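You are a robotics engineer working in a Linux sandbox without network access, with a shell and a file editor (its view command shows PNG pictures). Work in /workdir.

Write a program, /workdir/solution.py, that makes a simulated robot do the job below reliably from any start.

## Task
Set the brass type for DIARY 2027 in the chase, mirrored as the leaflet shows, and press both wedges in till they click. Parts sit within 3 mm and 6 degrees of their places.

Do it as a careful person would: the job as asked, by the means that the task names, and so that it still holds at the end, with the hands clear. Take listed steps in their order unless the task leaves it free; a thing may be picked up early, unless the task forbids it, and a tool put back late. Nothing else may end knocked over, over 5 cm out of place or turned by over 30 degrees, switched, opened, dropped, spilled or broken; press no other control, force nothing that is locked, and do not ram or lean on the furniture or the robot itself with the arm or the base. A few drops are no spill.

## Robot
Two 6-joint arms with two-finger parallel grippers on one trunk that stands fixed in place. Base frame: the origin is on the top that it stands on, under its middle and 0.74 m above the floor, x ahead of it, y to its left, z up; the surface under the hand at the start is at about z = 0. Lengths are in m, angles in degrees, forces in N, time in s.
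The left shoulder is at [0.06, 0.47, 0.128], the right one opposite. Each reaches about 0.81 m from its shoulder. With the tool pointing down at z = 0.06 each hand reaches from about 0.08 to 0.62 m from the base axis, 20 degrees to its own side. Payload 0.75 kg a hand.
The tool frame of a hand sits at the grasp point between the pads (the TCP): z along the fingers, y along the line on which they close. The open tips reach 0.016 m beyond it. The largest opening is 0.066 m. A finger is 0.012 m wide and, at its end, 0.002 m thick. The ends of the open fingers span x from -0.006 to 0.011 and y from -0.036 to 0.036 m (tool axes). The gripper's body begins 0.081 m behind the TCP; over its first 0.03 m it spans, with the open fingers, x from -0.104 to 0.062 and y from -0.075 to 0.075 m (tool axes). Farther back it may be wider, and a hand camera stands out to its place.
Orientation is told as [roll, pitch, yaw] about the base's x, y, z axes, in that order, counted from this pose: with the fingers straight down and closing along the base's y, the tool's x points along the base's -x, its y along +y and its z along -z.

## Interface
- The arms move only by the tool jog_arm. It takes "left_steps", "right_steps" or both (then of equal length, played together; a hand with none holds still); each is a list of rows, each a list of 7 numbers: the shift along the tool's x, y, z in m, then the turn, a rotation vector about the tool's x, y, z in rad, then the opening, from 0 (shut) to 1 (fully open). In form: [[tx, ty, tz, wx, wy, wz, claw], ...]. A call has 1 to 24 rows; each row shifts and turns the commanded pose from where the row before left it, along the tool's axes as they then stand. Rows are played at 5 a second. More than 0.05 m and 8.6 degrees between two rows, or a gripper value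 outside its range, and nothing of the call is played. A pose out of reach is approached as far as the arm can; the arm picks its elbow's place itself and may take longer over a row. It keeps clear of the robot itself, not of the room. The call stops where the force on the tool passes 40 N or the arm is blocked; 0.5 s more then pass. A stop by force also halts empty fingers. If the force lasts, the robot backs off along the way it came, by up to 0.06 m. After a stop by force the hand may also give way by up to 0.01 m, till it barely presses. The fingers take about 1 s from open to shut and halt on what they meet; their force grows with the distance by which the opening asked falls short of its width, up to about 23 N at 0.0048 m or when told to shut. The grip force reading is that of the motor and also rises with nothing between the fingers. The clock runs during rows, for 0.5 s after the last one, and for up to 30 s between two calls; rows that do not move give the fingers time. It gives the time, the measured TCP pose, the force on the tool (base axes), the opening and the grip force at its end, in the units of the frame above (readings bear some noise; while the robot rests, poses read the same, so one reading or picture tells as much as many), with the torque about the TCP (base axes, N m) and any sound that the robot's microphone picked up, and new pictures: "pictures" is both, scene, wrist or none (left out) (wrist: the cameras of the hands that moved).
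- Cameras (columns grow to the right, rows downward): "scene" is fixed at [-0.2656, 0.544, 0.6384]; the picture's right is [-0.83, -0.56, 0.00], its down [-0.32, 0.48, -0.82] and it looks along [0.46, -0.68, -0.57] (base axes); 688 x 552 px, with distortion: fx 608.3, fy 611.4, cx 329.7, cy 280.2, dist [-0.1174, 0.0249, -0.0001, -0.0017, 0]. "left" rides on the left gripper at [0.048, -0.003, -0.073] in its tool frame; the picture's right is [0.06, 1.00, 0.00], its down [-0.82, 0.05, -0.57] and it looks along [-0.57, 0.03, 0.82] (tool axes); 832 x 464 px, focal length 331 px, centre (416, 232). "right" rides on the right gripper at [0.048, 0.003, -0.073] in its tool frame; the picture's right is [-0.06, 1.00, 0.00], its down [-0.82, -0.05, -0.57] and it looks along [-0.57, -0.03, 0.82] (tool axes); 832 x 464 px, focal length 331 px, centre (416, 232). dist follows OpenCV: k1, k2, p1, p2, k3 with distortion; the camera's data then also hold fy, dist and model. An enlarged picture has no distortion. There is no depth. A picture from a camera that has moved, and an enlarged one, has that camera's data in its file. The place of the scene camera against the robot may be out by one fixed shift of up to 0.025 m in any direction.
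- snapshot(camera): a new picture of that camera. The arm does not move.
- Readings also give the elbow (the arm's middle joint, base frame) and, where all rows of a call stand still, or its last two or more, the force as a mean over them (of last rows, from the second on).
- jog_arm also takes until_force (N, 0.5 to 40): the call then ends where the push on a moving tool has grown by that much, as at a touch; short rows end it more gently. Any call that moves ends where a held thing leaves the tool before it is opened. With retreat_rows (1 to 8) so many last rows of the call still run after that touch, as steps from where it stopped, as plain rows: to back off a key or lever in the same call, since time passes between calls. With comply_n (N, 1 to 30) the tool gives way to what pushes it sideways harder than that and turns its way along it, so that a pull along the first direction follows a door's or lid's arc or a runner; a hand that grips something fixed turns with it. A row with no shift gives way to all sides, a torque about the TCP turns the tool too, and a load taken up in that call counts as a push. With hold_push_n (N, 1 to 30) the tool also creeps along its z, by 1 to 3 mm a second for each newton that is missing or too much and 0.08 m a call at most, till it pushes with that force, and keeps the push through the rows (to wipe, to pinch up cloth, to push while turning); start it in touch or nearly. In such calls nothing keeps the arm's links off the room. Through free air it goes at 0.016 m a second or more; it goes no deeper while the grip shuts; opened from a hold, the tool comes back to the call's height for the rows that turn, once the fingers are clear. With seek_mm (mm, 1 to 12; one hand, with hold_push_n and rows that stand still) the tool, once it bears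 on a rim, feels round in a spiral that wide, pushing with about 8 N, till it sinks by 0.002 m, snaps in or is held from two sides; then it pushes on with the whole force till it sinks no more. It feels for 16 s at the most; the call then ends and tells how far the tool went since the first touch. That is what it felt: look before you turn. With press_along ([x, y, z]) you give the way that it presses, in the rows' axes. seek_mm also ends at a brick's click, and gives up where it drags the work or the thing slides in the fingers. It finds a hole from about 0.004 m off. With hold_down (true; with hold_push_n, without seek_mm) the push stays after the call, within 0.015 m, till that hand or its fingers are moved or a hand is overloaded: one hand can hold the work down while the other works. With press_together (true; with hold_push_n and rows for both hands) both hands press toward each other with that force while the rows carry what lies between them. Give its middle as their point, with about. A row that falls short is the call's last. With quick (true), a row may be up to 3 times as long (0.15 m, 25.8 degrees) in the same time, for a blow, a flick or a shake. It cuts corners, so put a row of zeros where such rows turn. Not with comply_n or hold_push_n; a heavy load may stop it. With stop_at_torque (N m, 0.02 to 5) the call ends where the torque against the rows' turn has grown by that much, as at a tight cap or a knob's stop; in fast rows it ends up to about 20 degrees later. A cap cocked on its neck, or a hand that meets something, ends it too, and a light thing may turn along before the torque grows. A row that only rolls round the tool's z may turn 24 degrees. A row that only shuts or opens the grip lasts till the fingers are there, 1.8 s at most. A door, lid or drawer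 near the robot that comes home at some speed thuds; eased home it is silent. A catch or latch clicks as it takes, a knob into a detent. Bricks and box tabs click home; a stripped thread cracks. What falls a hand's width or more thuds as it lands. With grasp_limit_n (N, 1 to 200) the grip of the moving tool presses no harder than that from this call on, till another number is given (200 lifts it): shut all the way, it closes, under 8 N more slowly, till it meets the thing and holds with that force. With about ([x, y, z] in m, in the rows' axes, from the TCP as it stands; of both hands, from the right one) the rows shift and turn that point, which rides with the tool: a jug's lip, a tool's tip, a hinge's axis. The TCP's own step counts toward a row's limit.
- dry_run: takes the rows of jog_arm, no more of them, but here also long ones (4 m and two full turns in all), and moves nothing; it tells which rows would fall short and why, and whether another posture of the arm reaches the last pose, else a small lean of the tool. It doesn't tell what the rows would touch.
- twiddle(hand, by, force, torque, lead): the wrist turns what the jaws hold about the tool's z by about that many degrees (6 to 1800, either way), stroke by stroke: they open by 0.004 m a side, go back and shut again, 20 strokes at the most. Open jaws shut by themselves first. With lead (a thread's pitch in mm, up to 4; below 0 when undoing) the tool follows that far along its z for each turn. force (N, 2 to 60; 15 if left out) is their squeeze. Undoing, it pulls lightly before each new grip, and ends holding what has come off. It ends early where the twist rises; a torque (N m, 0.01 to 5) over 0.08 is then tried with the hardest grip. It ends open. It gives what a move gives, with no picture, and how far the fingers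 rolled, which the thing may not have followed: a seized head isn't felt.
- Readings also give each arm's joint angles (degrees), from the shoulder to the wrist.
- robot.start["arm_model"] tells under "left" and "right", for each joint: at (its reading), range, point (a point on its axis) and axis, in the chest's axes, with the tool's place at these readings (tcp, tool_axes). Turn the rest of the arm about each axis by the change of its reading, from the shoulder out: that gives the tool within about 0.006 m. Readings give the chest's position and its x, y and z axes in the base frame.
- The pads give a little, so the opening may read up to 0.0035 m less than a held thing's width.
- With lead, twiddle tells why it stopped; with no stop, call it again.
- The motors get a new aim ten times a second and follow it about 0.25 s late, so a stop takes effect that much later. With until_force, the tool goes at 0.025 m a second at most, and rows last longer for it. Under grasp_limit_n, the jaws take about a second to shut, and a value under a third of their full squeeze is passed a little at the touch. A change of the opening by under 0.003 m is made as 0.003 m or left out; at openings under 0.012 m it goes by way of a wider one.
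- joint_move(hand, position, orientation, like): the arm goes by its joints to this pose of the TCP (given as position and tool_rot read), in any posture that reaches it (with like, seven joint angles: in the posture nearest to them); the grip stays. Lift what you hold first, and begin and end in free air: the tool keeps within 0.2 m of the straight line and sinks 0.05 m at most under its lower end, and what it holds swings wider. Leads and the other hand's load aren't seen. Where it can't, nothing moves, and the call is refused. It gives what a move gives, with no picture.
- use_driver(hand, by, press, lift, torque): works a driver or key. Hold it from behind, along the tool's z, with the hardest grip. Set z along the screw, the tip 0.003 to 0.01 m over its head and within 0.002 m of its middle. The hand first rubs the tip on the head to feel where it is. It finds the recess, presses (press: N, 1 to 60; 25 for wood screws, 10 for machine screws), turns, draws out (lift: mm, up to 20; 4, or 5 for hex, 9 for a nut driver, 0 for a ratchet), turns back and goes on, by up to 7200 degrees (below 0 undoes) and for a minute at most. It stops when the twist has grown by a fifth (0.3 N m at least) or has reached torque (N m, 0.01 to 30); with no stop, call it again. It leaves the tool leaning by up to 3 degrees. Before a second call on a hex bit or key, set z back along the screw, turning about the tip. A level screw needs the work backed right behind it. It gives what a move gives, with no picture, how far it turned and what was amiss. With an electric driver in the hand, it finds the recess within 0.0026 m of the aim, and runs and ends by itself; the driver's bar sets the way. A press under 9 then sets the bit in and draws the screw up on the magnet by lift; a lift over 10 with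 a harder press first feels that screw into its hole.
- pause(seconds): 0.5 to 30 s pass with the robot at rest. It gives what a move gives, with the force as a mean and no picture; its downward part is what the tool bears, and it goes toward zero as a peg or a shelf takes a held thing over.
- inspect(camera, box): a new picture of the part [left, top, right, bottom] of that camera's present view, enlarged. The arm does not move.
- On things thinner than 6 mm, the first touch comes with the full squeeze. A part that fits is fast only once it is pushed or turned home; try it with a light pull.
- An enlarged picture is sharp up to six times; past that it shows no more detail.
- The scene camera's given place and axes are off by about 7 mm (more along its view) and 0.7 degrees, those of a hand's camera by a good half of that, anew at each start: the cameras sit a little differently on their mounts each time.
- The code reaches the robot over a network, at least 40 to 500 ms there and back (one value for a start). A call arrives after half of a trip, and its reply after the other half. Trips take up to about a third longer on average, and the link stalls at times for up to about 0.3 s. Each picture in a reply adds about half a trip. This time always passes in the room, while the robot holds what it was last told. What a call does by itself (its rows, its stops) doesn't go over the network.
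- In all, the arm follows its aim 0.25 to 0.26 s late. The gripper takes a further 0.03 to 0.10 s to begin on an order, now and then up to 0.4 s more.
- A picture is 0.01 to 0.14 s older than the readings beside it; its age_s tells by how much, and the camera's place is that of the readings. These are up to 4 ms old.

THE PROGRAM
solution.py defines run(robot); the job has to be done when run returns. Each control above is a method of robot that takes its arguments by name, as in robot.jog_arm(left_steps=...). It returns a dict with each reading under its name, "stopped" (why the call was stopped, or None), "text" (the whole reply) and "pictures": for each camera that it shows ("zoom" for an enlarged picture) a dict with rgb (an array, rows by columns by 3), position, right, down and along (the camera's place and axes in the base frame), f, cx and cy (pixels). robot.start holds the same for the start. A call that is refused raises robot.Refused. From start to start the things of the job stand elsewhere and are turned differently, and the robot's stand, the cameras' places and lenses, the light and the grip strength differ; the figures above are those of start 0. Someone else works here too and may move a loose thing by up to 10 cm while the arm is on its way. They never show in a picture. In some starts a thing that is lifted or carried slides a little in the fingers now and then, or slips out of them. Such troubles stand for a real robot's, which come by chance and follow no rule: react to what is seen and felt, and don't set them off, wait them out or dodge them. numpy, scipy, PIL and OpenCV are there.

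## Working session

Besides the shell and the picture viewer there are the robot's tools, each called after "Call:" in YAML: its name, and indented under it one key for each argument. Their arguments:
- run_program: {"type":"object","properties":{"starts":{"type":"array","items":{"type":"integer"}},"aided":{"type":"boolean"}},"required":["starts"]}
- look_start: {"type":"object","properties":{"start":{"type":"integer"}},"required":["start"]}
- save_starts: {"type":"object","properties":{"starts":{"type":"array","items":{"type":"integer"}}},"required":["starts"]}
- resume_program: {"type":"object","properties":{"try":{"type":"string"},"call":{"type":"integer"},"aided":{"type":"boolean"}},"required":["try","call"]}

Start 0 reads:
time_s: 0.0
left_position: [0.3446, 0.0828, 0.2147]
left_tool_rot: [0.6, 0.3, -0.1]
left_force: [-0.6, -0.1, 0.7]
left_ft_torque: [0.01, 0.02, 0.02]
left_grip_width: 0.066
left_grasp_force: 0.1
left_joint angles: [53.7, 26.2, 0.0, 55.4, -0.1, 99.1, 53.6]
left_elbow: [0.1699, 0.3201, 0.3711]
right_position: [0.3236, -0.2654, 0.2864]
right_tool_rot: [-0.4, 0.4, 0.0]
right_force: [1.1, -0.5, 0.1]
right_ft_torque: [0.01, 0.0, 0.02]
right_grip_width: 0.066
right_grasp_force: 0.0
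right_joint angles: [37.9, -3.6, 0.0, 83.0, 0.0, 101.1, 37.8]
right_elbow: [0.0921, -0.445, 0.431]
chest position: [0.0002, 0.0, 0.1281]
chest axes: [[1.0, -0.0004, 0.0], [0.0004, 1.0, 0.0], [0.0, 0.0, 1.0]]
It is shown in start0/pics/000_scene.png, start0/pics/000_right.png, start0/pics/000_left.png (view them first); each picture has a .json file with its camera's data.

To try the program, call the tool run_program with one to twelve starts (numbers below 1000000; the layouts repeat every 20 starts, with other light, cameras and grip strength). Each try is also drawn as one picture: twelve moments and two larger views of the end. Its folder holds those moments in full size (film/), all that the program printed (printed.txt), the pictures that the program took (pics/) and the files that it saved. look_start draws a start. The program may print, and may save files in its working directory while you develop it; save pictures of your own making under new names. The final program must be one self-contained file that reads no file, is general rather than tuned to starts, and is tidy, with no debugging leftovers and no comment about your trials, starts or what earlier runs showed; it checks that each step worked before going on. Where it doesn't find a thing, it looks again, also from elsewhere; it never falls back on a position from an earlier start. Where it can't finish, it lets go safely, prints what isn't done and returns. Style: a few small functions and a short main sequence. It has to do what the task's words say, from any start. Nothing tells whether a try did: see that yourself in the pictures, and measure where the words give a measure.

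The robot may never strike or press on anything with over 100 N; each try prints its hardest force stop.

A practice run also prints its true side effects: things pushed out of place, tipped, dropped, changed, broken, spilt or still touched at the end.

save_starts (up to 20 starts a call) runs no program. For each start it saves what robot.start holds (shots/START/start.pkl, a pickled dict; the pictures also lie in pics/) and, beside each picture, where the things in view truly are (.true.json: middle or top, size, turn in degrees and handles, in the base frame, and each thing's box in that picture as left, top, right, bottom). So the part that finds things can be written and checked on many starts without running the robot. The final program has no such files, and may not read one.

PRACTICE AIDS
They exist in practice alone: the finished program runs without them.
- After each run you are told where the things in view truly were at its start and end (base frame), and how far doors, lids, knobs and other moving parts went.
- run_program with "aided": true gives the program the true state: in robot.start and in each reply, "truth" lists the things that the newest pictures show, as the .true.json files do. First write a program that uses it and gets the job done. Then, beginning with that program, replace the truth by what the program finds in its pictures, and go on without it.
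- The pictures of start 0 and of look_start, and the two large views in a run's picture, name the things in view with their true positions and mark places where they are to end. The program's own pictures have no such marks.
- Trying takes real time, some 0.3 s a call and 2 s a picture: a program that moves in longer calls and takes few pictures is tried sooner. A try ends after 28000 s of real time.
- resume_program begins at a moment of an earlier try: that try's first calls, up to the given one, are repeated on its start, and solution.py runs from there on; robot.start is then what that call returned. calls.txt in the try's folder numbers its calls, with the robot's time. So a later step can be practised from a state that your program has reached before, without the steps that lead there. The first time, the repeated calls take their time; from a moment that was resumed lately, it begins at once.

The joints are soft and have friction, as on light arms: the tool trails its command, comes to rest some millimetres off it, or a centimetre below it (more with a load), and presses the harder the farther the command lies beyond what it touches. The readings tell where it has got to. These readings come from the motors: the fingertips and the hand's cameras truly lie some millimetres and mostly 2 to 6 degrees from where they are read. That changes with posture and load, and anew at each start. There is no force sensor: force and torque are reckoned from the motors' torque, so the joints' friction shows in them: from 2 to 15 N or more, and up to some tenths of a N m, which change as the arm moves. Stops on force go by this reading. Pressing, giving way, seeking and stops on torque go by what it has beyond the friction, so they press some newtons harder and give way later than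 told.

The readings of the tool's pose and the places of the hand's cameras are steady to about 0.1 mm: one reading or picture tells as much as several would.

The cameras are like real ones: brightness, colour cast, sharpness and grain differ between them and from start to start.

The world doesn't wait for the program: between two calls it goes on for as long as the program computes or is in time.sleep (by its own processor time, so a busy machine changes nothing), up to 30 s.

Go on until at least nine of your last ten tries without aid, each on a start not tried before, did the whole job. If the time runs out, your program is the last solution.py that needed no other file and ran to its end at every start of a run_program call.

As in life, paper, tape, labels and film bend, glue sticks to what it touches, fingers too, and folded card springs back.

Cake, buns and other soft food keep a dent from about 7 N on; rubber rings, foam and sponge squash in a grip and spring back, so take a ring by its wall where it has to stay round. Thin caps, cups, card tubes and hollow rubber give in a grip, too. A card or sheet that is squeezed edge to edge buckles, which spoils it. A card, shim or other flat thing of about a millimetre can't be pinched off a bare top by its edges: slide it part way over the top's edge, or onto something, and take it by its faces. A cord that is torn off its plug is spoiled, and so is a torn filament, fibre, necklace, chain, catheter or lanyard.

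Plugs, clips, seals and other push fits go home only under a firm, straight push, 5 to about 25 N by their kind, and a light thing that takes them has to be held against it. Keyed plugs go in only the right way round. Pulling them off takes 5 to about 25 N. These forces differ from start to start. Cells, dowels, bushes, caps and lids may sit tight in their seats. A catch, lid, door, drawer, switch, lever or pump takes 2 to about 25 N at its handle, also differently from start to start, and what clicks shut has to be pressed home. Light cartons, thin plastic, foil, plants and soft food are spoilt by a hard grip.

```bash
cd /workdir; ls -laR . | head -50; for f in start0/pics/*.json; do echo $f; cat $f; echo; done; nproc; free -g; python3 -c "import cv2, scipy, numpy; print(cv2.__version__, scipy.__version__, numpy.__version__)"
```

```text
.:
total 16
drwxr-xr-x  4 agent agent 4096 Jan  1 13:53 .
drwxr-xr-x 22 root  root  4096 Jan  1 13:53 ..
drwxr-xr-x  2 agent agent 4096 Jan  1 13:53 pics
drwxr-xr-x  3 agent agent 4096 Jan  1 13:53 start0

./pics:
total 8
drwxr-xr-x 2 agent agent 4096 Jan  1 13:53 .
drwxr-xr-x 4 agent agent 4096 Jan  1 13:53 ..

./start0:
total 12
drwxr-xr-x 3 agent agent 4096 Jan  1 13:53 .
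drwxr-xr-x 4 agent agent 4096 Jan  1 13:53 ..
drwxr-xr-x 2 agent agent 4096 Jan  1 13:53 pics

./start0/pics:
total 1688
drwxr-xr-x 2 agent agent   4096 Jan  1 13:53 .
drwxr-xr-x 3 agent agent   4096 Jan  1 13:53 ..
-rw-r--r-- 1 agent agent    195 Jan  1  1970 000_left.json
-rw-r--r-- 1 agent agent 591163 Jan  1  1970 000_left.png
-rw-r--r-- 1 agent agent    201 Jan  1  1970 000_right.json
-rw-r--r-- 1 agent agent 551277 Jan  1  1970 000_right.png
-rw-r--r-- 1 agent agent    278 Jan  1  1970 000_scene.json
-rw-r--r-- 1 agent agent 557908 Jan  1  1970 000_scene.png
start0/pics/000_left.json
{"position": [0.2972, 0.08, 0.2871], "right": [-0.0579, 0.9982, 0.0117], "down": [0.8208, 0.0409, 0.5699], "along": [0.5684, 0.0426, -0.8216], "f": 330.8, "cx": 416.0, "cy": 232.0, "age_s": 0.02}
start0/pics/000_right.json
{"position": [0.2769, -0.2618, 0.3596], "right": [0.0595, 0.9982, -0.0066], "down": [0.8213, -0.0452, 0.5686], "along": [0.5673, -0.0392, -0.8225], "f": 330.8, "cx": 416.0, "cy": 232.0, "age_s": 0.027}
start0/pics/000_scene.json
{"position": [-0.2656, 0.544, 0.6384], "right": [-0.8281, -0.5605, 0.0], "down": [-0.322, 0.4758, -0.8185], "along": [0.4588, -0.6778, -0.5745], "f": 608.3, "cx": 329.7, "cy": 280.2, "fy": 611.4, "dist": [-0.1174, 0.0249, -0.0001, -0.0017, 0], "model": "radial", "age_s": 0.078}
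2
               total        used        free      shared  buff/cache   available
Mem:               3           0           3           0           0           3
Swap:              0           0           0
4.12.0 1.16.1 2.3.5
```

View /workdir/start0/pics/000_scene.png

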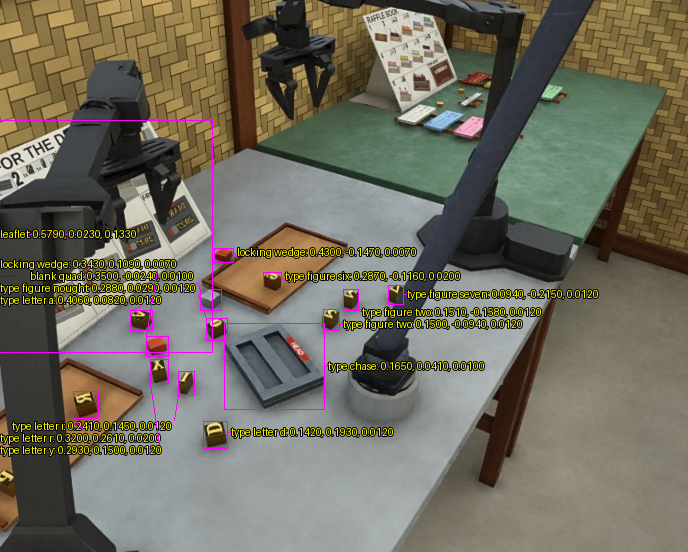

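View /workdir/start0/pics/000_left.png

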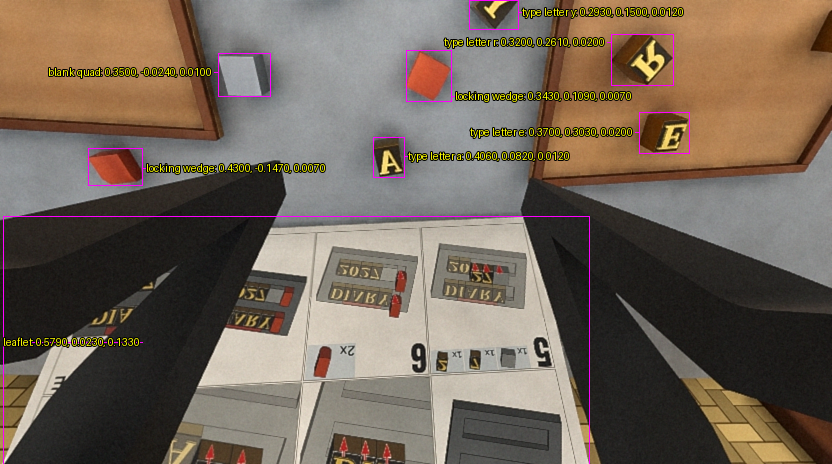

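View /workdir/start0/pics/000_right.png

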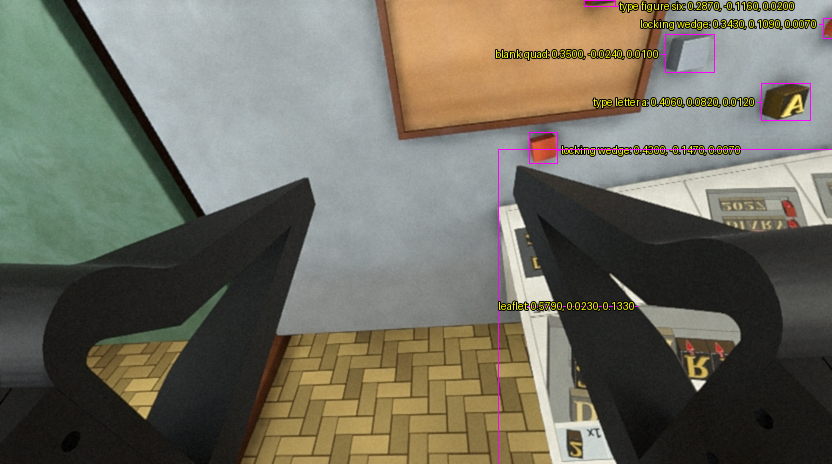

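Call:
save_starts:
  starts: [0,1,2,3,4,5,6,7,8,9,10,11,12,13,14,15,16,17,18,19]

```text
shots/0: start.pkl, pics/000_scene.true.json, pics/000_right.true.json, pics/000_left.true.json
shots/1: start.pkl, pics/000_scene.true.json, pics/000_right.true.json, pics/000_left.true.json
shots/2: start.pkl, pics/000_scene.true.json, pics/000_right.true.json, pics/000_left.true.json
shots/3: start.pkl, pics/000_scene.true.json, pics/000_right.true.json, pics/000_left.true.json
shots/4: start.pkl, pics/000_scene.true.json, pics/000_right.true.json, pics/000_left.true.json
shots/5: start.pkl, pics/000_scene.true.json, pics/000_right.true.json, pics/000_left.true.json
shots/6: start.pkl, pics/000_scene.true.json, pics/000_right.true.json, pics/000_left.true.json
shots/7: start.pkl, pics/000_scene.true.json, pics/000_right.true.json, pics/000_left.true.json
shots/8: start.pkl, pics/000_scene.true.json, pics/000_right.true.json, pics/000_left.true.json
shots/9: start.pkl, pics/000_scene.true.json, pics/000_right.true.json, pics/000_left.true.json
shots/10: start.pkl, pics/000_scene.true.json, pics/000_right.true.json, pics/000_left.true.json
shots/11: start.pkl, pics/000_scene.true.json, pics/000_right.true.json, pics/000_left.true.json
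shots/12: start.pkl, pics/000_scene.true.json, pics/000_right.true.json, pics/000_left.true.json
shots/13: start.pkl, pics/000_scene.true.json, pics/000_right.true.json, pics/000_left.true.json
shots/14: start.pkl, pics/000_scene.true.json, pics/000_right.true.json, pics/000_left.true.json
shots/15: start.pkl, pics/000_scene.true.json, pics/000_right.true.json, pics/000_left.true.json
shots/16: start.pkl, pics/000_scene.true.json, pics/000_right.true.json, pics/000_left.true.json
shots/17: start.pkl, pics/000_scene.true.json, pics/000_right.true.json, pics/000_left.true.json
shots/18: start.pkl, pics/000_scene.true.json, pics/000_right.true.json, pics/000_left.true.json
shots/19: start.pkl, pics/000_scene.true.json, pics/000_right.true.json, pics/000_left.true.json
```

Call:
look_start:
  start: 1

```text
time_s: 0.0
left_position: [0.3469, 0.0728, 0.2432]
left_tool_rot: [0.6, 0.4, -0.1]
left_force: [0.8, -0.2, 1.1]
left_ft_torque: [0.04, 0.01, -0.01]
left_grip_width: 0.066
left_grasp_force: 0.0
left_joint angles: [54.2, 31.0, 0.0, 41.8, 0.0, 107.9, 54.0]
left_elbow: [0.181, 0.303, 0.3539]
right_position: [0.3151, -0.1632, 0.2497]
right_tool_rot: [-0.5, 0.4, 0.0]
right_force: [0.5, 0.5, 0.4]
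right_ft_torque: [0.0, 0.02, 0.0]
right_grip_width: 0.066
right_grasp_force: 0.0
right_joint angles: [50.3, 8.5, 0.0, 75.1, 0.0, 97.0, 50.2]
right_elbow: [0.1258, -0.39, 0.4159]
chest position: [0.0, -0.0, 0.128]
chest axes: [[1.0, -0.0004, 0.0], [0.0004, 1.0, 0.0], [0.0, 0.0, 1.0]]
pictures: runs/002_start1/pics/000_scene.png, runs/002_start1/pics/000_right.png, runs/002_start1/pics/000_left.png
```

```bash
cd /workdir; ls shots/0/pics; cat shots/0/pics/000_scene.true.json; echo; python3 -c "
import pickle
s=pickle.load(open('shots/0/start.pkl','rb'))
for k,v in s.items():
    if k=='pictures':
        for c,p in v.items(): print(c,{a:(b if a!='rgb' else b.shape) for a,b in p.items()})
    else: print(k,repr(v))
"
```

```text
000_left.json
000_left.png
000_left.true.json
000_right.json
000_right.png
000_right.true.json
000_scene.json
000_scene.png
000_scene.true.json
{"time_s": 0.0, "things": [{"name": "type chase", "centre": [0.165, 0.041, 0.01], "size": [0.141, 0.096, 0.02], "yaw": 154.0, "tilt": 0, "foot_top_z": [0.0, 0.02], "box": [224, 323, 324, 409]}, {"name": "type letter d", "centre": [0.142, 0.193, 0.012], "size": [0.021, 0.025, 0.023], "yaw": 141.0, "tilt": 0, "foot_top_z": [0.0, 0.023], "box": [203, 421, 227, 448]}, {"name": "type letter i", "centre": [0.241, 0.145, 0.012], "size": [0.011, 0.025, 0.023], "yaw": -159.0, "tilt": 0, "foot_top_z": [0.0, 0.023], "box": [178, 371, 194, 395]}, {"name": "type letter a", "centre": [0.406, 0.082, 0.012], "size": [0.021, 0.025, 0.023], "yaw": 103.0, "tilt": 0, "foot_top_z": [0.0, 0.023], "box": [130, 310, 152, 330]}, {"name": "type letter r", "centre": [0.32, 0.261, 0.02], "size": [0.021, 0.025, 0.023], "yaw": -29.0, "tilt": 0, "foot_top_z": [0.008, 0.031], "box": [73, 391, 98, 418]}, {"name": "type letter y", "centre":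 [0.293, 0.15, 0.012], "size": [0.02, 0.025, 0.023], "yaw": 55.0, "tilt": 0, "foot_top_z": [0.0, 0.023], "box": [150, 359, 168, 383]}, {"name": "type figure two", "centre": [0.151, -0.158, 0.012], "size": [0.018, 0.025, 0.023], "yaw": -175.0, "tilt": 0, "foot_top_z": [0.0, 0.023], "box": [343, 289, 358, 310]}, {"name": "type figure nought", "centre": [0.288, 0.029, 0.012], "size": [0.018, 0.025, 0.023], "yaw": 162.0, "tilt": 0, "foot_top_z": [0.0, 0.023], "box": [206, 318, 227, 340]}, {"name": "type figure two", "centre": [0.15, -0.094, 0.012], "size": [0.018, 0.025, 0.023], "yaw": -176.0, "tilt": 0, "foot_top_z": [0.0, 0.023], "box": [323, 309, 339, 330]}, {"name": "type figure seven", "centre": [0.094, -0.215, 0.012], "size": [0.018, 0.025, 0.023], "yaw": -7.0, "tilt": 0, "foot_top_z": [0.0, 0.023], "box": [388, 285, 403, 304]}, {"name": "blank quad", "centre": [0.35, -0.024, 0.01], "size": [0.024, 0.025, 0.02], "yaw": -87.0, "tilt": 0, "foot_top_z": [0.0, 0.02], "box": [200, 289, 221, 310]}, {"name": "locking wedge", "centre": [0.343, 0.109, 0.007], "size": [0.014, 0.025, 0.026], "yaw": -22.0, "tilt": 90, "foot_top_z": [0.0, 0.014], "box": [146, 336, 168, 356]}, {"name": "locking wedge", "centre": [0.43, -0.147, 0.007], "size": [0.014, 0.025, 0.026], "yaw": 10.0, "tilt": 90, "foot_top_z": [0.0, 0.014], "box": [214, 248, 233, 262]}, {"name": "leaflet", "centre": [0.579, 0.023, 0.133], "size": [0.42, 0.193, 0.265], "yaw": -84.0, "tilt": 0, "foot_top_z": [0.0, 0.265], "box": [-42, 120, 212, 352]}, {"name": "type figure six", "centre": [0.287, -0.116, 0.02], "size": [0.018, 0.025, 0.023], "yaw": -90.0, "tilt": 0, "foot_top_z": [0.008, 0.031], "box": [263, 272, 281, 291]}, {"name": "type letter e", "centre": [0.37, 0.303, 0.02], "size": [0.019, 0.025, 0.023], "yaw": -82.0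, "tilt": 0, "foot_top_z": [0.008, 0.031]}]}
stopped None
text 'time_s: 0.0\nleft_position: [0.3446, 0.0828, 0.2147]\nleft_tool_rot: [0.6, 0.3, -0.1]\nleft_force: [-0.6, -0.1, 0.7]\nleft_ft_torque: [0.01, 0.02, 0.02]\nleft_grip_width: 0.066\nleft_grasp_force: 0.1\nleft_joint angles: [53.7, 26.2, 0.0, 55.4, -0.1, 99.1, 53.6]\nleft_elbow: [0.1699, 0.3201, 0.3711]\nright_position: [0.3236, -0.2654, 0.2864]\nright_tool_rot: [-0.4, 0.4, 0.0]\nright_force: [1.1, -0.5, 0.1]\nright_ft_torque: [0.01, 0.0, 0.02]\nright_grip_width: 0.066\nright_grasp_force: 0.0\nright_joint angles: [37.9, -3.6, 0.0, 83.0, 0.0, 101.1, 37.8]\nright_elbow: [0.0921, -0.445, 0.431]\nchest position: [0.0002, 0.0, 0.1281]\nchest axes: [[1.0, -0.0004, 0.0], [0.0004, 1.0, 0.0], [0.0, 0.0, 1.0]]'
time_s 0.0
left_position [0.3446, 0.0828, 0.2147]
left_tool_rot [0.6, 0.3, -0.1]
left_force [-0.6, -0.1, 0.7]
left_ft_torque [0.01, 0.02, 0.02]
left_grip_width 0.066
left_grasp_force 0.1
left_joint angles [53.7, 26.2, 0.0, 55.4, -0.1, 99.1, 53.6]
left_elbow [0.1699, 0.3201, 0.3711]
right_position [0.3236, -0.2654, 0.2864]
right_tool_rot [-0.4, 0.4, 0.0]
right_force [1.1, -0.5, 0.1]
right_ft_torque [0.01, 0.0, 0.02]
right_grip_width 0.066
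right_grasp_force 0.0
right_joint angles [37.9, -3.6, 0.0, 83.0, 0.0, 101.1, 37.8]
right_elbow [0.0921, -0.445, 0.431]
chest position [0.0002, 0.0, 0.1281]
chest axes [[1.0, -0.0004, 0.0], [0.0004, 1.0, 0.0], [0.0, 0.0, 1.0]]
scene {'position': array([-0.2656,  0.544 ,  0.6384]), 'right': array([-0.8281, -0.5605,  0.    ]), 'down': array([-0.322 ,  0.4758, -0.8185]), 'along': array([ 0.4588, -0.6778, -0.5745]), 'f': 608.3, 'cx': 329.7, 'cy': 280.2, 'fy': 611.4, 'dist': array([-1.174e-01,  2.490e-02, -1.000e-04, -1.700e-03,  0.000e+00]), 'model': 'radial', 'age_s': 0.078, 'rgb': (552, 688, 3)}
right {'position': array([ 0.2769, -0.2618,  0.3596]), 'right': array([ 0.0595,  0.9982, -0.0066]), 'down': array([ 0.8213, -0.0452,  0.5686]), 'along': array([ 0.5673, -0.0392, -0.8225]), 'f': 330.8, 'cx': 416.0, 'cy': 232.0, 'age_s': 0.027, 'rgb': (464, 832, 3)}
left {'position': array([0.2972, 0.08  , 0.2871]), 'right': array([-0.0579,  0.9982,  0.0117]), 'down': array([0.8208, 0.0409, 0.5699]), 'along': array([ 0.5684,  0.0426, -0.8216]), 'f': 330.8, 'cx': 416.0, 'cy': 232.0, 'age_s': 0.02, 'rgb': (464, 832, 3)}
arm_model {'left': {'at': [53.71, 26.24, 0.0, 55.39, -0.06, 99.1, 53.6], 'range': [[-175.0, 175.0], [-104.0, 70.0], [0.0, 0.0], [2.0, 178.0], [-175.0, 175.0], [-105.0, 126.0], [-175.0, 175.0]], 'point': [[0.06, 0.47, -0.048], [0.06, 0.47, 0.0], [0.06, 0.47, 0.0], [0.1701, 0.32, 0.2428], [0.2872, 0.1606, 0.2719], [0.3458, 0.0808, 0.2865], [0.3451, 0.082, 0.1817]], 'axis': [[0.0, 0.0, -1.0], [0.806, 0.5919, 0.0], [0.0, 0.0, 0.0], [0.806, 0.5919, 0.0], [-0.5856, 0.7974, -0.1455], [0.8059, 0.592, 0.001], [0.0067, -0.0109, 0.9999]], 'slides': [False, False, False, False, False, False, False], 'tcp': [0.3445, 0.083, 0.0867], 'tool_axes': [[-1.0, 0.0009, 0.006], [0.001, 0.9999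, 0.0109], [-0.0059, 0.0109, -0.9999]]}, 'right': {'at': [37.85, -3.56, 0.0, 83.0, -0.01, 101.14, 37.75], 'range': [[-175.0, 175.0], [-104.0, 70.0], [0.0, 0.0], [2.0, 178.0], [-175.0, 175.0], [-105.0, 126.0], [-175.0, 175.0]], 'point': [[0.06, -0.47, -0.048], [0.06, -0.47, 0.0], [0.06, -0.47, 0.0], [0.0922, -0.445, 0.3032], [0.2475, -0.3243, 0.3398], [0.3251, -0.264, 0.3581], [0.3243, -0.2647, 0.2534]], 'axis': [[0.0, 0.0, 1.0], [-0.6136, 0.7896, 0.0], [0.0, 0.0, 0.0], [-0.6136, 0.7896, 0.0], [0.7762, 0.6032, 0.1832], [-0.6136, 0.7896, -0.0002], [-0.0079, -0.0065, -0.9999]], 'slides': [False, False, False, False, False, False, False], 'tcp': [0.3236, -0.2653, 0.1584], 'tool_axes': [[-1.0, -0.0009, 0.0071], [-0.0009, 1.0, -0.0065], [-0.0071, -0.0065, -1.0]]}}
```

View /workdir/runs/002_start1/pics/000_scene.png

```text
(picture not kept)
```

```bash
cd /workdir; cat > lay.py <<'E'
import json,pickle,glob
import numpy as np
def truth(s):
    th={}
    for c in ['scene','left','right']:
        for t in json.load(open(f'shots/{s}/pics/000_{c}.true.json'))['things']:
            th[(t['name'],tuple(t['centre']))]=t
    return list(th.values())
if __name__=='__main__':
  for s in range(20):
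    st=pickle.load(open(f'shots/{s}/start.pkl','rb'))
    print('---',s,st['left_position'],st['right_position'],st['pictures']['scene']['position'],st['pictures']['scene']['f'],st['pictures']['left']['f'],st['arm_model']['left']['point'][1],st['arm_model']['right']['point'][1],st['chest position'])
    print('; '.join(f"{t['name'].replace('type ','').replace('letter ','').replace('figure ','')} {t['centre']} {t['yaw']:.0f}"+(f" t{t['tilt']}" if t['tilt'] else '') for t in sorted(truth(s),key=lambda t:t['name'])))
E
python3 lay.py
python3 -c "
from lay import *
S={}
for s in range(20):
    for t in truth(s): S.setdefault(t['name'],set()).add((tuple(t['size']),tuple(t['foot_top_z']),t['tilt']))
for k,v in S.items(): print(k,v)
"
python3 -c "
from PIL import Image
for k in range(2):
    W=Image.new('RGB',(688*3,552*4))
    for i in range(12):
        s=k*12+i
        if s<20: W.paste(Image.open(f'shots/{s}/pics/000_scene.png'),(688*(i%3),552*(i//3)))
    W.save(f'pics/scenes{k}.png')
"
```

```text
--- 0 [0.3446, 0.0828, 0.2147] [0.3236, -0.2654, 0.2864] [-0.2656  0.544   0.6384] 608.3 330.8 [0.06, 0.47, 0.0] [0.06, -0.47, 0.0] [0.0002, 0.0, 0.1281]
blank quad [0.35, -0.024, 0.01] -87; leaflet [0.579, 0.023, 0.133] -84; locking wedge [0.343, 0.109, 0.007] -22 t90; locking wedge [0.43, -0.147, 0.007] 10 t90; chase [0.165, 0.041, 0.01] 154; nought [0.288, 0.029, 0.012] 162; seven [0.094, -0.215, 0.012] -7; six [0.287, -0.116, 0.02] -90; two [0.151, -0.158, 0.012] -175; two [0.15, -0.094, 0.012] -176; a [0.406, 0.082, 0.012] 103; d [0.142, 0.193, 0.012] 141; e [0.37, 0.303, 0.02] -82; i [0.241, 0.145, 0.012] -159; r [0.32, 0.261, 0.02] -29; y [0.293, 0.15, 0.012] 55
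--- 1 [0.3469, 0.0728, 0.2432] [0.3151, -0.1632, 0.2497] [-0.1651  0.2316  0.8158] 561.7 330.8 [0.06, 0.47, 0.0] [0.06, -0.47, 0.0] [0.0, -0.0, 0.128]
blank quad [0.34, -0.421, 0.01] -105; galley [0.304, -0.235, 0.007] -88; locking wedge [0.223, 0.165, 0.007] -19 t90; locking wedge [0.367, 0.028, 0.007] -83 t90; chase [0.219, -0.014, 0.01] -85; nought [0.313, -0.13, 0.02] -72; seven [0.345, -0.057, 0.012] 159; six [0.264, -0.172, 0.02] -88; two [0.166, -0.269, 0.012] -62; two [0.173, -0.394, 0.012] 120; a [0.175, 0.156, 0.012] 79; d [0.109, 0.178, 0.012] -61; e [0.386, 0.194, 0.02] -98; i [0.156, 0.106, 0.012] -54; r [0.321, 0.003, 0.012] 32; y [0.318, 0.167, 0.02] -74
--- 2 [0.3065, 0.3951, 0.2642] [0.3961, -0.4702, 0.2042] [-0.2299 -0.6329  0.7021] 570.2 330.8 [0.06, 0.47, 0.0] [0.06, -0.47, 0.0] [-0.0001, -0.0, 0.1281]
blank quad [0.327, -0.032, 0.018] -172; galley [0.314, 0.349, 0.007] -93; locking wedge [0.42, 0.086, 0.007] -145 t90; locking wedge [0.36, 0.112, 0.007] -13 t90; chase [0.254, 0.128, 0.01] -88; nought [0.241, 0.0, 0.016] 42 t21; seven [0.16, -0.083, 0.012] -152; two [0.452, 0.027, 0.012] 149; two [0.449, -0.031, 0.012] 129; a [0.378, 0.518, 0.012] -41; d [0.216, 0.51, 0.012] -43; e [0.341, 0.321, 0.02] -91; i [0.361, 0.447, 0.02] -121; p [0.28, 0.432, 0.02] -90; r [0.551, 0.4, 0.012] -152; y [0.363, 0.398, 0.02] 83
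--- 3 [0.3092, 0.1739, 0.2517] [0.3254, -0.1402, 0.2482] [0.1495 0.782  0.493 ] 676.9 330.8 [0.06, 0.47, 0.0] [0.06, -0.47, 0.0] [-0.0002, -0.0001, 0.1281]
blank quad [0.446, -0.137, 0.01] -84; galley [0.325, -0.18, 0.007] -90; galley [0.323, 0.302, 0.007] -91; locking wedge [0.452, 0.302, 0.007] 10 t90; locking wedge [0.367, 0.119, 0.007] -57 t90; chase [0.236, 0.064, 0.01] -75; nought [0.192, -0.073, 0.012] 58; seven [0.332, -0.282, 0.02] -104; six [0.287, -0.116, 0.02] -90; two [0.449, -0.051, 0.012] 98; two [0.348, -0.361, 0.012] -32; a [0.297, 0.226, 0.02] -172; d [0.409, 0.027, 0.012] 176; e [0.35, 0.274, 0.02] -90; i [0.097, 0.08, 0.012] -121; y [0.371, 0.238, 0.02] -2
--- 4 [0.3701, 0.1947, 0.2155] [0.3361, -0.1106, 0.2156] [-0.1625  0.5245  0.7484] 577.1 330.8 [0.06, 0.47, 0.0] [0.06, -0.47, 0.0] [-0.0001, -0.0, 0.1281]
blank quad [0.387, 0.029, 0.01] 72; galley [0.275, -0.18, 0.007] -90; leaflet [0.547, 0.129, 0.133] -92; locking wedge [0.286, 0.071, 0.007] -107 t90; locking wedge [0.402, -0.137, 0.007] 71 t90; chase [0.158, 0.027, 0.01] 164; nought [0.291, -0.155, 0.02] 113; seven [0.289, -0.001, 0.012] -173; six [0.237, -0.116, 0.02] -90; two [0.137, -0.111, 0.012] 161; two [0.35, 0.144, 0.012] -84; a [0.139, 0.231, 0.012] -120; d [0.224, 0.138, 0.012] 85; i [0.185, 0.172, 0.012] 160; r [0.24, 0.245, 0.02] 153; y [0.284, 0.145, 0.012] -84
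--- 5 [0.3312, 0.1272, 0.2407] [0.3163, -0.1591, 0.2522] [-0.1449 -0.4187  0.8159] 676.9 330.8 [0.06, 0.47, 0.0] [0.06, -0.47, 0.0] [0.0001, 0.0, 0.1281]
blank quad [0.416, -0.189, 0.018] -76; galley [0.375, -0.23, 0.007] -90; locking wedge [0.468, 0.05, 0.007] 45 t90; locking wedge [0.49, -0.161, 0.007] -110 t90; chase [0.31, 0.015, 0.01] -90; nought [0.498, -0.264, 0.012] -25; seven [0.169, -0.127, 0.012] 152; six [0.337, -0.166, 0.02] -90; two [0.16, -0.064, 0.012] -81; two [0.436, -0.055, 0.012] 15; a [0.383, 0.131, 0.012] 104; d [0.18, 0.046, 0.012] 35; e [0.342, 0.275, 0.02] -93; i [0.328, 0.402, 0.02] 38; r [0.488, -0.019, 0.012] 25; y [0.406, 0.007, 0.012] 86
--- 6 [0.3051, 0.1816, 0.2699] [0.3776, -0.1793, 0.2164] [0.1303 0.1413 1.0621] 581.6 330.8 [0.06, 0.47, 0.0] [0.06, -0.47, 0.0] [0.0002, 0.0, 0.1281]
blank quad [0.442, -0.315, 0.018] 35; galley [0.412, -0.259, 0.007] -84; locking wedge [0.358, -0.085, 0.007] -49 t90; locking wedge [0.208, 0.086, 0.007] 1 t90; chase [0.352, 0.042, 0.01] -173; nought [0.489, -0.124, 0.012] 120; seven [0.209, -0.043, 0.012] -47; six [0.368, -0.199, 0.02] -84; two [0.21, -0.188, 0.012] 64; two [0.18, -0.093, 0.012] -142; a [0.5, 0.163, 0.012] 161; d [0.499, 0.028, 0.012] 177; e [0.403, 0.233, 0.02] -89; i [0.281, 0.329, 0.006] 109 t90; r [0.431, 0.472, 0.012] 104; y [0.268, 0.44, 0.012] -88
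--- 7 [0.2905, -0.0089, 0.2126] [0.3785, -0.4049, 0.2389] [-0.2877 -0.6601  0.8504] 642.5 330.8 [0.06, 0.47, 0.0] [0.06, -0.47, 0.0] [-0.0001, -0.0001, 0.128]
blank quad [0.365, -0.508, 0.01] 21; galley [0.294, -0.322, 0.007] -95; galley [0.275, 0.16, 0.007] -90; locking wedge [0.394, 0.077, 0.007] -83 t90; locking wedge [0.4, -0.122, 0.007] 40 t90; chase [0.198, -0.096, 0.01] -94; nought [0.234, -0.458, 0.012] -65; seven [0.031, -0.193, 0.012] 174; two [0.089, -0.156, 0.012] -53; two [0.043, -0.341, 0.012] 28; a [0.105, 0.013, 0.012] 27; d [0.376, -0.001, 0.012] -173; e [0.303, 0.133, 0.02] -89; i [0.299, -0.002, 0.012] 74; r [0.34, -0.143, 0.012] -139; y [0.165, 0.114, 0.012] 21
--- 8 [0.3473, 0.2335, 0.2526] [0.3501, -0.0559, 0.2137] [-0.235   0.1007  1.2735] 676.9 330.8 [0.06, 0.47, 0.0] [0.06, -0.47, 0.0] [0.0003, -0.0001, 0.128]
blank quad [0.275, -0.218, 0.018] -54; galley [0.281, -0.19, 0.007] -74; locking wedge [0.156, 0.224, 0.007] -40 t90; locking wedge [0.305, 0.145, 0.007] -145 t90; chase [0.168, 0.085, 0.01] 26; nought [0.228, -0.184, 0.02] -98; seven [0.425, -0.213, 0.012] 138; six [0.226, -0.139, 0.02] -74; two [0.463, -0.046, 0.012] -15; two [0.308, 0.0, 0.012] -63; a [0.351, 0.225, 0.02] -9; d [0.44, 0.005, 0.012] -128; e [0.353, 0.283, 0.02] -89; i [0.427, 0.204, 0.006] 13 t90; r [0.338, 0.488, 0.012] 67; y [0.565, 0.289, 0.012] 120
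--- 9 [0.3478, 0.0688, 0.2134] [0.3573, -0.2978, 0.2156] [-0.1202 -0.5437  0.8133] 562.7 330.8 [0.06, 0.47, 0.0] [0.06, -0.47, 0.0] [0.0001, -0.0001, 0.1281]
blank quad [0.457, -0.37, 0.01] 114; galley [0.325, -0.28, 0.007] -90; locking wedge [0.439, 0.13, 0.007] 3 t90; locking wedge [0.434, -0.199, 0.007] 155 t90; chase [0.26, -0.035, 0.01] -90; nought [0.384, -0.088, 0.012] -14; seven [0.361, 0.002, 0.012] -40; six [0.287, -0.216, 0.02] -90; two [0.143, -0.346, 0.012] 63; two [0.436, -0.07, 0.012] 50; a [0.207, 0.263, 0.012] -179; d [0.275, 0.13, 0.02] 93; e [0.353, 0.183, 0.02] -89; i [0.199, -0.14, 0.012] 62; r [0.137, 0.01, 0.012] 164; y [0.346, 0.239, 0.02] -50
--- 10 [0.3435, 0.087, 0.2136] [0.3555, -0.269, 0.259] [-0.2369  0.3008  0.8808] 676.9 330.8 [0.06, 0.47, 0.0] [0.06, -0.47, 0.0] [0.0002, -0.0001, 0.1281]
blank quad [0.317, -0.459, 0.01] 49; galley [0.269, 0.224, 0.007] -88; locking wedge [0.357, -0.014, 0.007] -63 t90; locking wedge [0.082, -0.021, 0.007] -94 t90; chase [0.21, -0.035, 0.01] -90; nought [0.313, -0.13, 0.012] 115; seven [0.072, -0.075, 0.012] 9; six [0.244, -0.261, 0.02] -76; two [0.271, -0.214, 0.02] -100; two [0.051, -0.197, 0.012] 128; a [0.242, 0.163, 0.02] 13; d [0.036, 0.12, 0.012] 40; e [0.298, 0.198, 0.02] -87; i [0.397, 0.099, 0.012] -44; r [0.418, 0.21, 0.012] 13; y [0.088, 0.066, 0.012] -120
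--- 11 [0.3308, 0.127, 0.2156] [0.2766, -0.0878, 0.2152] [0.0578 0.2527 1.0332] 546.0 330.8 [0.06, 0.47, 0.0] [0.06, -0.47, 0.0] [-0.0001, 0.0002, 0.128]
blank quad [0.254, -0.146, 0.01] 88; galley [0.375, -0.13, 0.007] -90; locking wedge [0.526, 0.381, 0.007] 69 t90; locking wedge [0.496, -0.156, 0.007] -120 t90; chase [0.187, 0.049, 0.01] -128; nought [0.374, 0.046, 0.012] -128; seven [0.145, -0.184, 0.012] -85; six [0.337, -0.066, 0.02] -90; two [0.325, 0.072, 0.012] 145; two [0.42, -0.029, 0.02] -153; a [0.246, 0.24, 0.012] -136; d [0.491, 0.27, 0.012] -6; e [0.403, 0.333, 0.02] -89; i [0.479, 0.099, 0.012] 2; r [0.471, 0.192, 0.012] -150; y [0.32, 0.188, 0.012] -179
--- 12 [0.3785, 0.179, 0.2153] [0.3334, -0.1185, 0.2567] [-0.1216  0.4399  0.9296] 670.5 330.8 [0.06, 0.47, 0.0] [0.06, -0.47, 0.0] [-0.0001, -0.0001, 0.1279]
blank quad [0.344, -0.421, 0.01] -35; galley [0.375, 0.26, 0.007] -90; locking wedge [0.25, -0.024, 0.007] -5 t90; locking wedge [0.491, 0.145, 0.007] 170 t90; chase [0.369, -0.009, 0.01] 9; nought [0.153, -0.051, 0.012] 76; seven [0.205, 0.009, 0.012] -2; six [0.338, -0.162, 0.02] -82; two [0.465, -0.118, 0.012] 125; two [0.488, -0.279, 0.012] 111; a [0.187, 0.149, 0.012] -26; d [0.223, 0.273, 0.012] -168; e [0.403, 0.233, 0.02] -89; i [0.347, 0.083, 0.012] 28; r [0.431, 0.105, 0.012] -77; y [0.499, 0.392, 0.012] -117
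--- 13 [0.29, 0.0034, 0.2133] [0.3606, -0.3845, 0.307] [-0.0407 -0.8238  1.0734] 676.9 330.8 [0.06, 0.47, 0.0] [0.06, -0.47, 0.0] [0.0001, -0.0, 0.1278]
blank quad [0.194, -0.116, 0.01] -112; galley [0.325, 0.21, 0.007] -90; locking wedge [0.146, 0.178, 0.007] 22 t90; locking wedge [0.065, -0.113, 0.007] 67 t90; chase [0.184, -0.01, 0.01] 158; nought [0.287, -0.376, 0.02] -145; seven [0.477, -0.243, 0.012] 160; six [0.287, -0.216, 0.02] -90; two [0.313, -0.266, 0.02] 42; two [0.333, 0.009, 0.012] -92; a [0.372, -0.068, 0.012] 67; d [0.094, 0.142, 0.012] 162; e [0.353, 0.183, 0.02] -89; i [0.183, 0.09, 0.012] 174; r [0.435, 0.177, 0.012] -14; y [0.29, 0.113, 0.02] -118
--- 14 [0.2898, 0.0034, 0.2136] [0.3179, -0.3251, 0.2706] [-0.1404 -0.4016  0.8638] 580.5 330.8 [0.06, 0.47, 0.0] [0.06, -0.47, 0.0] [0.0, -0.0, 0.1279]
blank quad [0.239, -0.438, 0.01] 11; galley [0.344, 0.164, 0.007] -94; locking wedge [0.463, 0.164, 0.007] -130 t90; locking wedge [0.166, -0.091, 0.007] -64 t90; chase [0.294, -0.081, 0.01] 62; nought [0.409, -0.126, 0.012] 132; seven [0.352, -0.402, 0.02] -30; six [0.337, -0.266, 0.02] -90; two [0.18, -0.231, 0.012] 101; two [0.559, -0.295, 0.012] -60; a [0.323, 0.326, 0.012] -177; d [0.187, 0.019, 0.012] -51; e [0.37, 0.135, 0.02] -93; i [0.394, 0.191, 0.02] -21; r [0.307, 0.138, 0.02] -135; y [0.505, -0.075, 0.012] 159
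--- 15 [0.2902, 0.0025, 0.2144] [0.3558, -0.3875, 0.2604] [-0.1048 -0.1834  0.9877] 577.7 330.8 [0.06, 0.47, 0.0] [0.06, -0.47, 0.0] [0.0, 0.0, 0.128]
blank quad [0.335, -0.36, 0.018] -17; galley [0.325, -0.28, 0.007] -90; locking wedge [0.431, -0.158, 0.007] 83 t90; locking wedge [0.513, -0.324, 0.007] 160 t90; chase [0.172, -0.026, 0.01] -49; nought [0.379, -0.372, 0.02] -89; seven [0.294, -0.046, 0.012] -92; six [0.287, -0.216, 0.02] -90; two [0.138, -0.221, 0.012] 30; two [0.386, -0.119, 0.012] 110; a [0.387, -0.054, 0.012] 148; d [0.316, 0.198, 0.02] -44; e [0.391, 0.205, 0.02] -84; i [0.361, 0.324, 0.02] 122; r [0.208, 0.09, 0.012] -91; y [0.303, 0.046, 0.012] -18
--- 16 [0.3788, 0.1779, 0.2158] [0.3353, -0.1129, 0.2149] [-0.214   0.6871  1.1516] 676.9 330.8 [0.06, 0.47, 0.0] [0.06, -0.47, 0.0] [0.0, -0.0, 0.128]
blank quad [0.406, -0.027, 0.018] -99; galley [0.375, -0.13, 0.007] -90; locking wedge [0.501, 0.157, 0.007] -169 t90; locking wedge [0.414, 0.031, 0.007] -76 t90; chase [0.21, 0.115, 0.01] -162; nought [0.38, 0.092, 0.012] 179; seven [0.573, -0.223, 0.012] -129; six [0.337, -0.066, 0.02] -90; two [0.218, -0.237, 0.012] -49; two [0.24, -0.068, 0.012] 37; a [0.322, 0.433, 0.02] 102; d [0.336, 0.173, 0.012] 83; e [0.399, 0.359, 0.02] -96; i [0.512, 0.354, 0.012] 3; r [0.425, 0.147, 0.012] -168; y [0.337, 0.052, 0.012] -163
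--- 17 [0.3371, 0.1098, 0.2343] [0.3101, -0.1728, 0.2728] [-0.2805  0.4706  0.589 ] 676.9 330.8 [0.06, 0.47, 0.0] [0.06, -0.47, 0.0] [0.0, -0.0001, 0.1279]
blank quad [0.24, -0.324, 0.015] -84 t30; galley [0.325, 0.21, 0.007] -90; locking wedge [0.088, -0.006, 0.007] 83 t90; locking wedge [0.384, -0.039, 0.007] -42 t90; chase [0.241, -0.034, 0.01] -93; nought [0.123, -0.149, 0.012] -102; seven [0.493, -0.324, 0.012] -4; six [0.287, -0.216, 0.02] -90; two [0.408, -0.1, 0.012] 120; two [0.217, -0.212, 0.012] 41; a [0.451, 0.181, 0.012] 45; d [0.131, 0.099, 0.012] -19; e [0.353, 0.183, 0.02] -89; i [0.458, 0.287, 0.012] 85; r [0.326, -0.044, 0.012] -157; y [0.506, 0.228, 0.012] 108
--- 18 [0.323, 0.1461, 0.257] [0.3129, -0.1671, 0.2713] [-0.0759  0.1181  1.3417] 676.9 330.8 [0.06, 0.47, 0.0] [0.06, -0.47, 0.0] [0.0, 0.0, 0.1277]
blank quad [0.375, -0.228, 0.018] 154; galley [0.384, -0.25, 0.007] -86; locking wedge [0.531, 0.332, 0.007] 89 t90; locking wedge [0.233, -0.138, 0.007] 95 t90; chase [0.255, 0.013, 0.01] 90; nought [0.207, -0.316, 0.012] -114; seven [0.289, -0.154, 0.016] 60 t19; six [0.342, -0.188, 0.02] -86; two [0.44, 0.046, 0.012] -74; two [0.36, 0.031, 0.012] 174; a [0.423, 0.166, 0.012] 148; d [0.405, 0.383, 0.012] 177; e [0.312, 0.257, 0.02] -95; i [0.469, 0.228, 0.012] -121; r [0.21, 0.266, 0.02] 101; y [0.339, 0.111, 0.012] 60
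--- 19 [0.3121, 0.168, 0.2571] [0.339, -0.1005, 0.2133] [-0.3091 -0.4631  1.1505] 676.9 330.8 [0.06, 0.47, 0.0] [0.06, -0.47, 0.0] [0.0001, 0.0, 0.1281]
blank quad [0.435, -0.153, 0.01] 21; galley [0.259, -0.238, 0.007] -106; locking wedge [0.411, -0.095, 0.007] 117 t90; locking wedge [0.366, 0.01, 0.007] -169 t90; chase [0.26, 0.039, 0.01] -91; nought [0.16, -0.023, 0.012] -15; seven [0.355, 0.103, 0.012] -92; six [0.239, -0.166, 0.02] -106; two [0.14, -0.273, 0.012] -102; two [0.204, -0.247, 0.02] -154; a [0.175, 0.339, 0.012] 88; d [0.254, 0.144, 0.012] -34; e [0.353, 0.283, 0.02] -89; i [0.192, 0.171, 0.012] -23; r [0.182, 0.267, 0.012] 32; y [0.437, 0.16, 0.012] 36
type chase {((0.141, 0.096, 0.02), (0.0, 0.02), 0)}
type letter d {((0.021, 0.025, 0.023), (0.008, 0.031), 0), ((0.021, 0.025, 0.023), (0.0, 0.023), 0)}
type letter i {((0.011, 0.025, 0.023), (0.0, 0.011), 90), ((0.011, 0.025, 0.023), (0.008, 0.031), 0), ((0.011, 0.025, 0.023), (0.0, 0.023), 0)}
type letter a {((0.021, 0.025, 0.023), (0.008, 0.031), 0), ((0.021, 0.025, 0.023), (0.0, 0.023), 0)}
type letter r {((0.021, 0.025, 0.023), (0.008, 0.031), 0), ((0.021, 0.025, 0.023), (0.0, 0.023), 0)}
type letter y {((0.02, 0.025, 0.023), (0.008, 0.031), 0), ((0.02, 0.025, 0.023), (0.0, 0.023), 0)}
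type figure two {((0.018, 0.025, 0.023), (0.008, 0.031), 0), ((0.018, 0.025, 0.023), (0.0, 0.023), 0)}
type figure nought {((0.018, 0.025, 0.023), (0.0, 0.032), 21), ((0.018, 0.025, 0.023), (0.008, 0.031), 0), ((0.018, 0.025, 0.023), (0.0, 0.023), 0)}
type figure seven {((0.018, 0.025, 0.023), (0.0, 0.032), 19), ((0.018, 0.025, 0.023), (0.008, 0.031), 0), ((0.018, 0.025, 0.023), (0.0, 0.023), 0)}
blank quad {((0.024, 0.025, 0.02), (0.0, 0.03), 30), ((0.024, 0.025, 0.02), (0.008, 0.028), 0), ((0.024, 0.025, 0.02), (0.0, 0.02), 0)}
locking wedge {((0.014, 0.025, 0.026), (0.0, 0.014), 90)}
leaflet {((0.42, 0.193, 0.265), (0.0, 0.265), 0)}
type figure six {((0.018, 0.025, 0.023), (0.008, 0.031), 0)}
type letter e {((0.019, 0.025, 0.023), (0.008, 0.031), 0)}
figure galley {((0.25, 0.15, 0.014), (0.0, 0.014), 0)}
type letter p {((0.018, 0.025, 0.023), (0.008, 0.031), 0)}
letter galley {((0.25, 0.15, 0.014), (0.0, 0.014), 0)}
```

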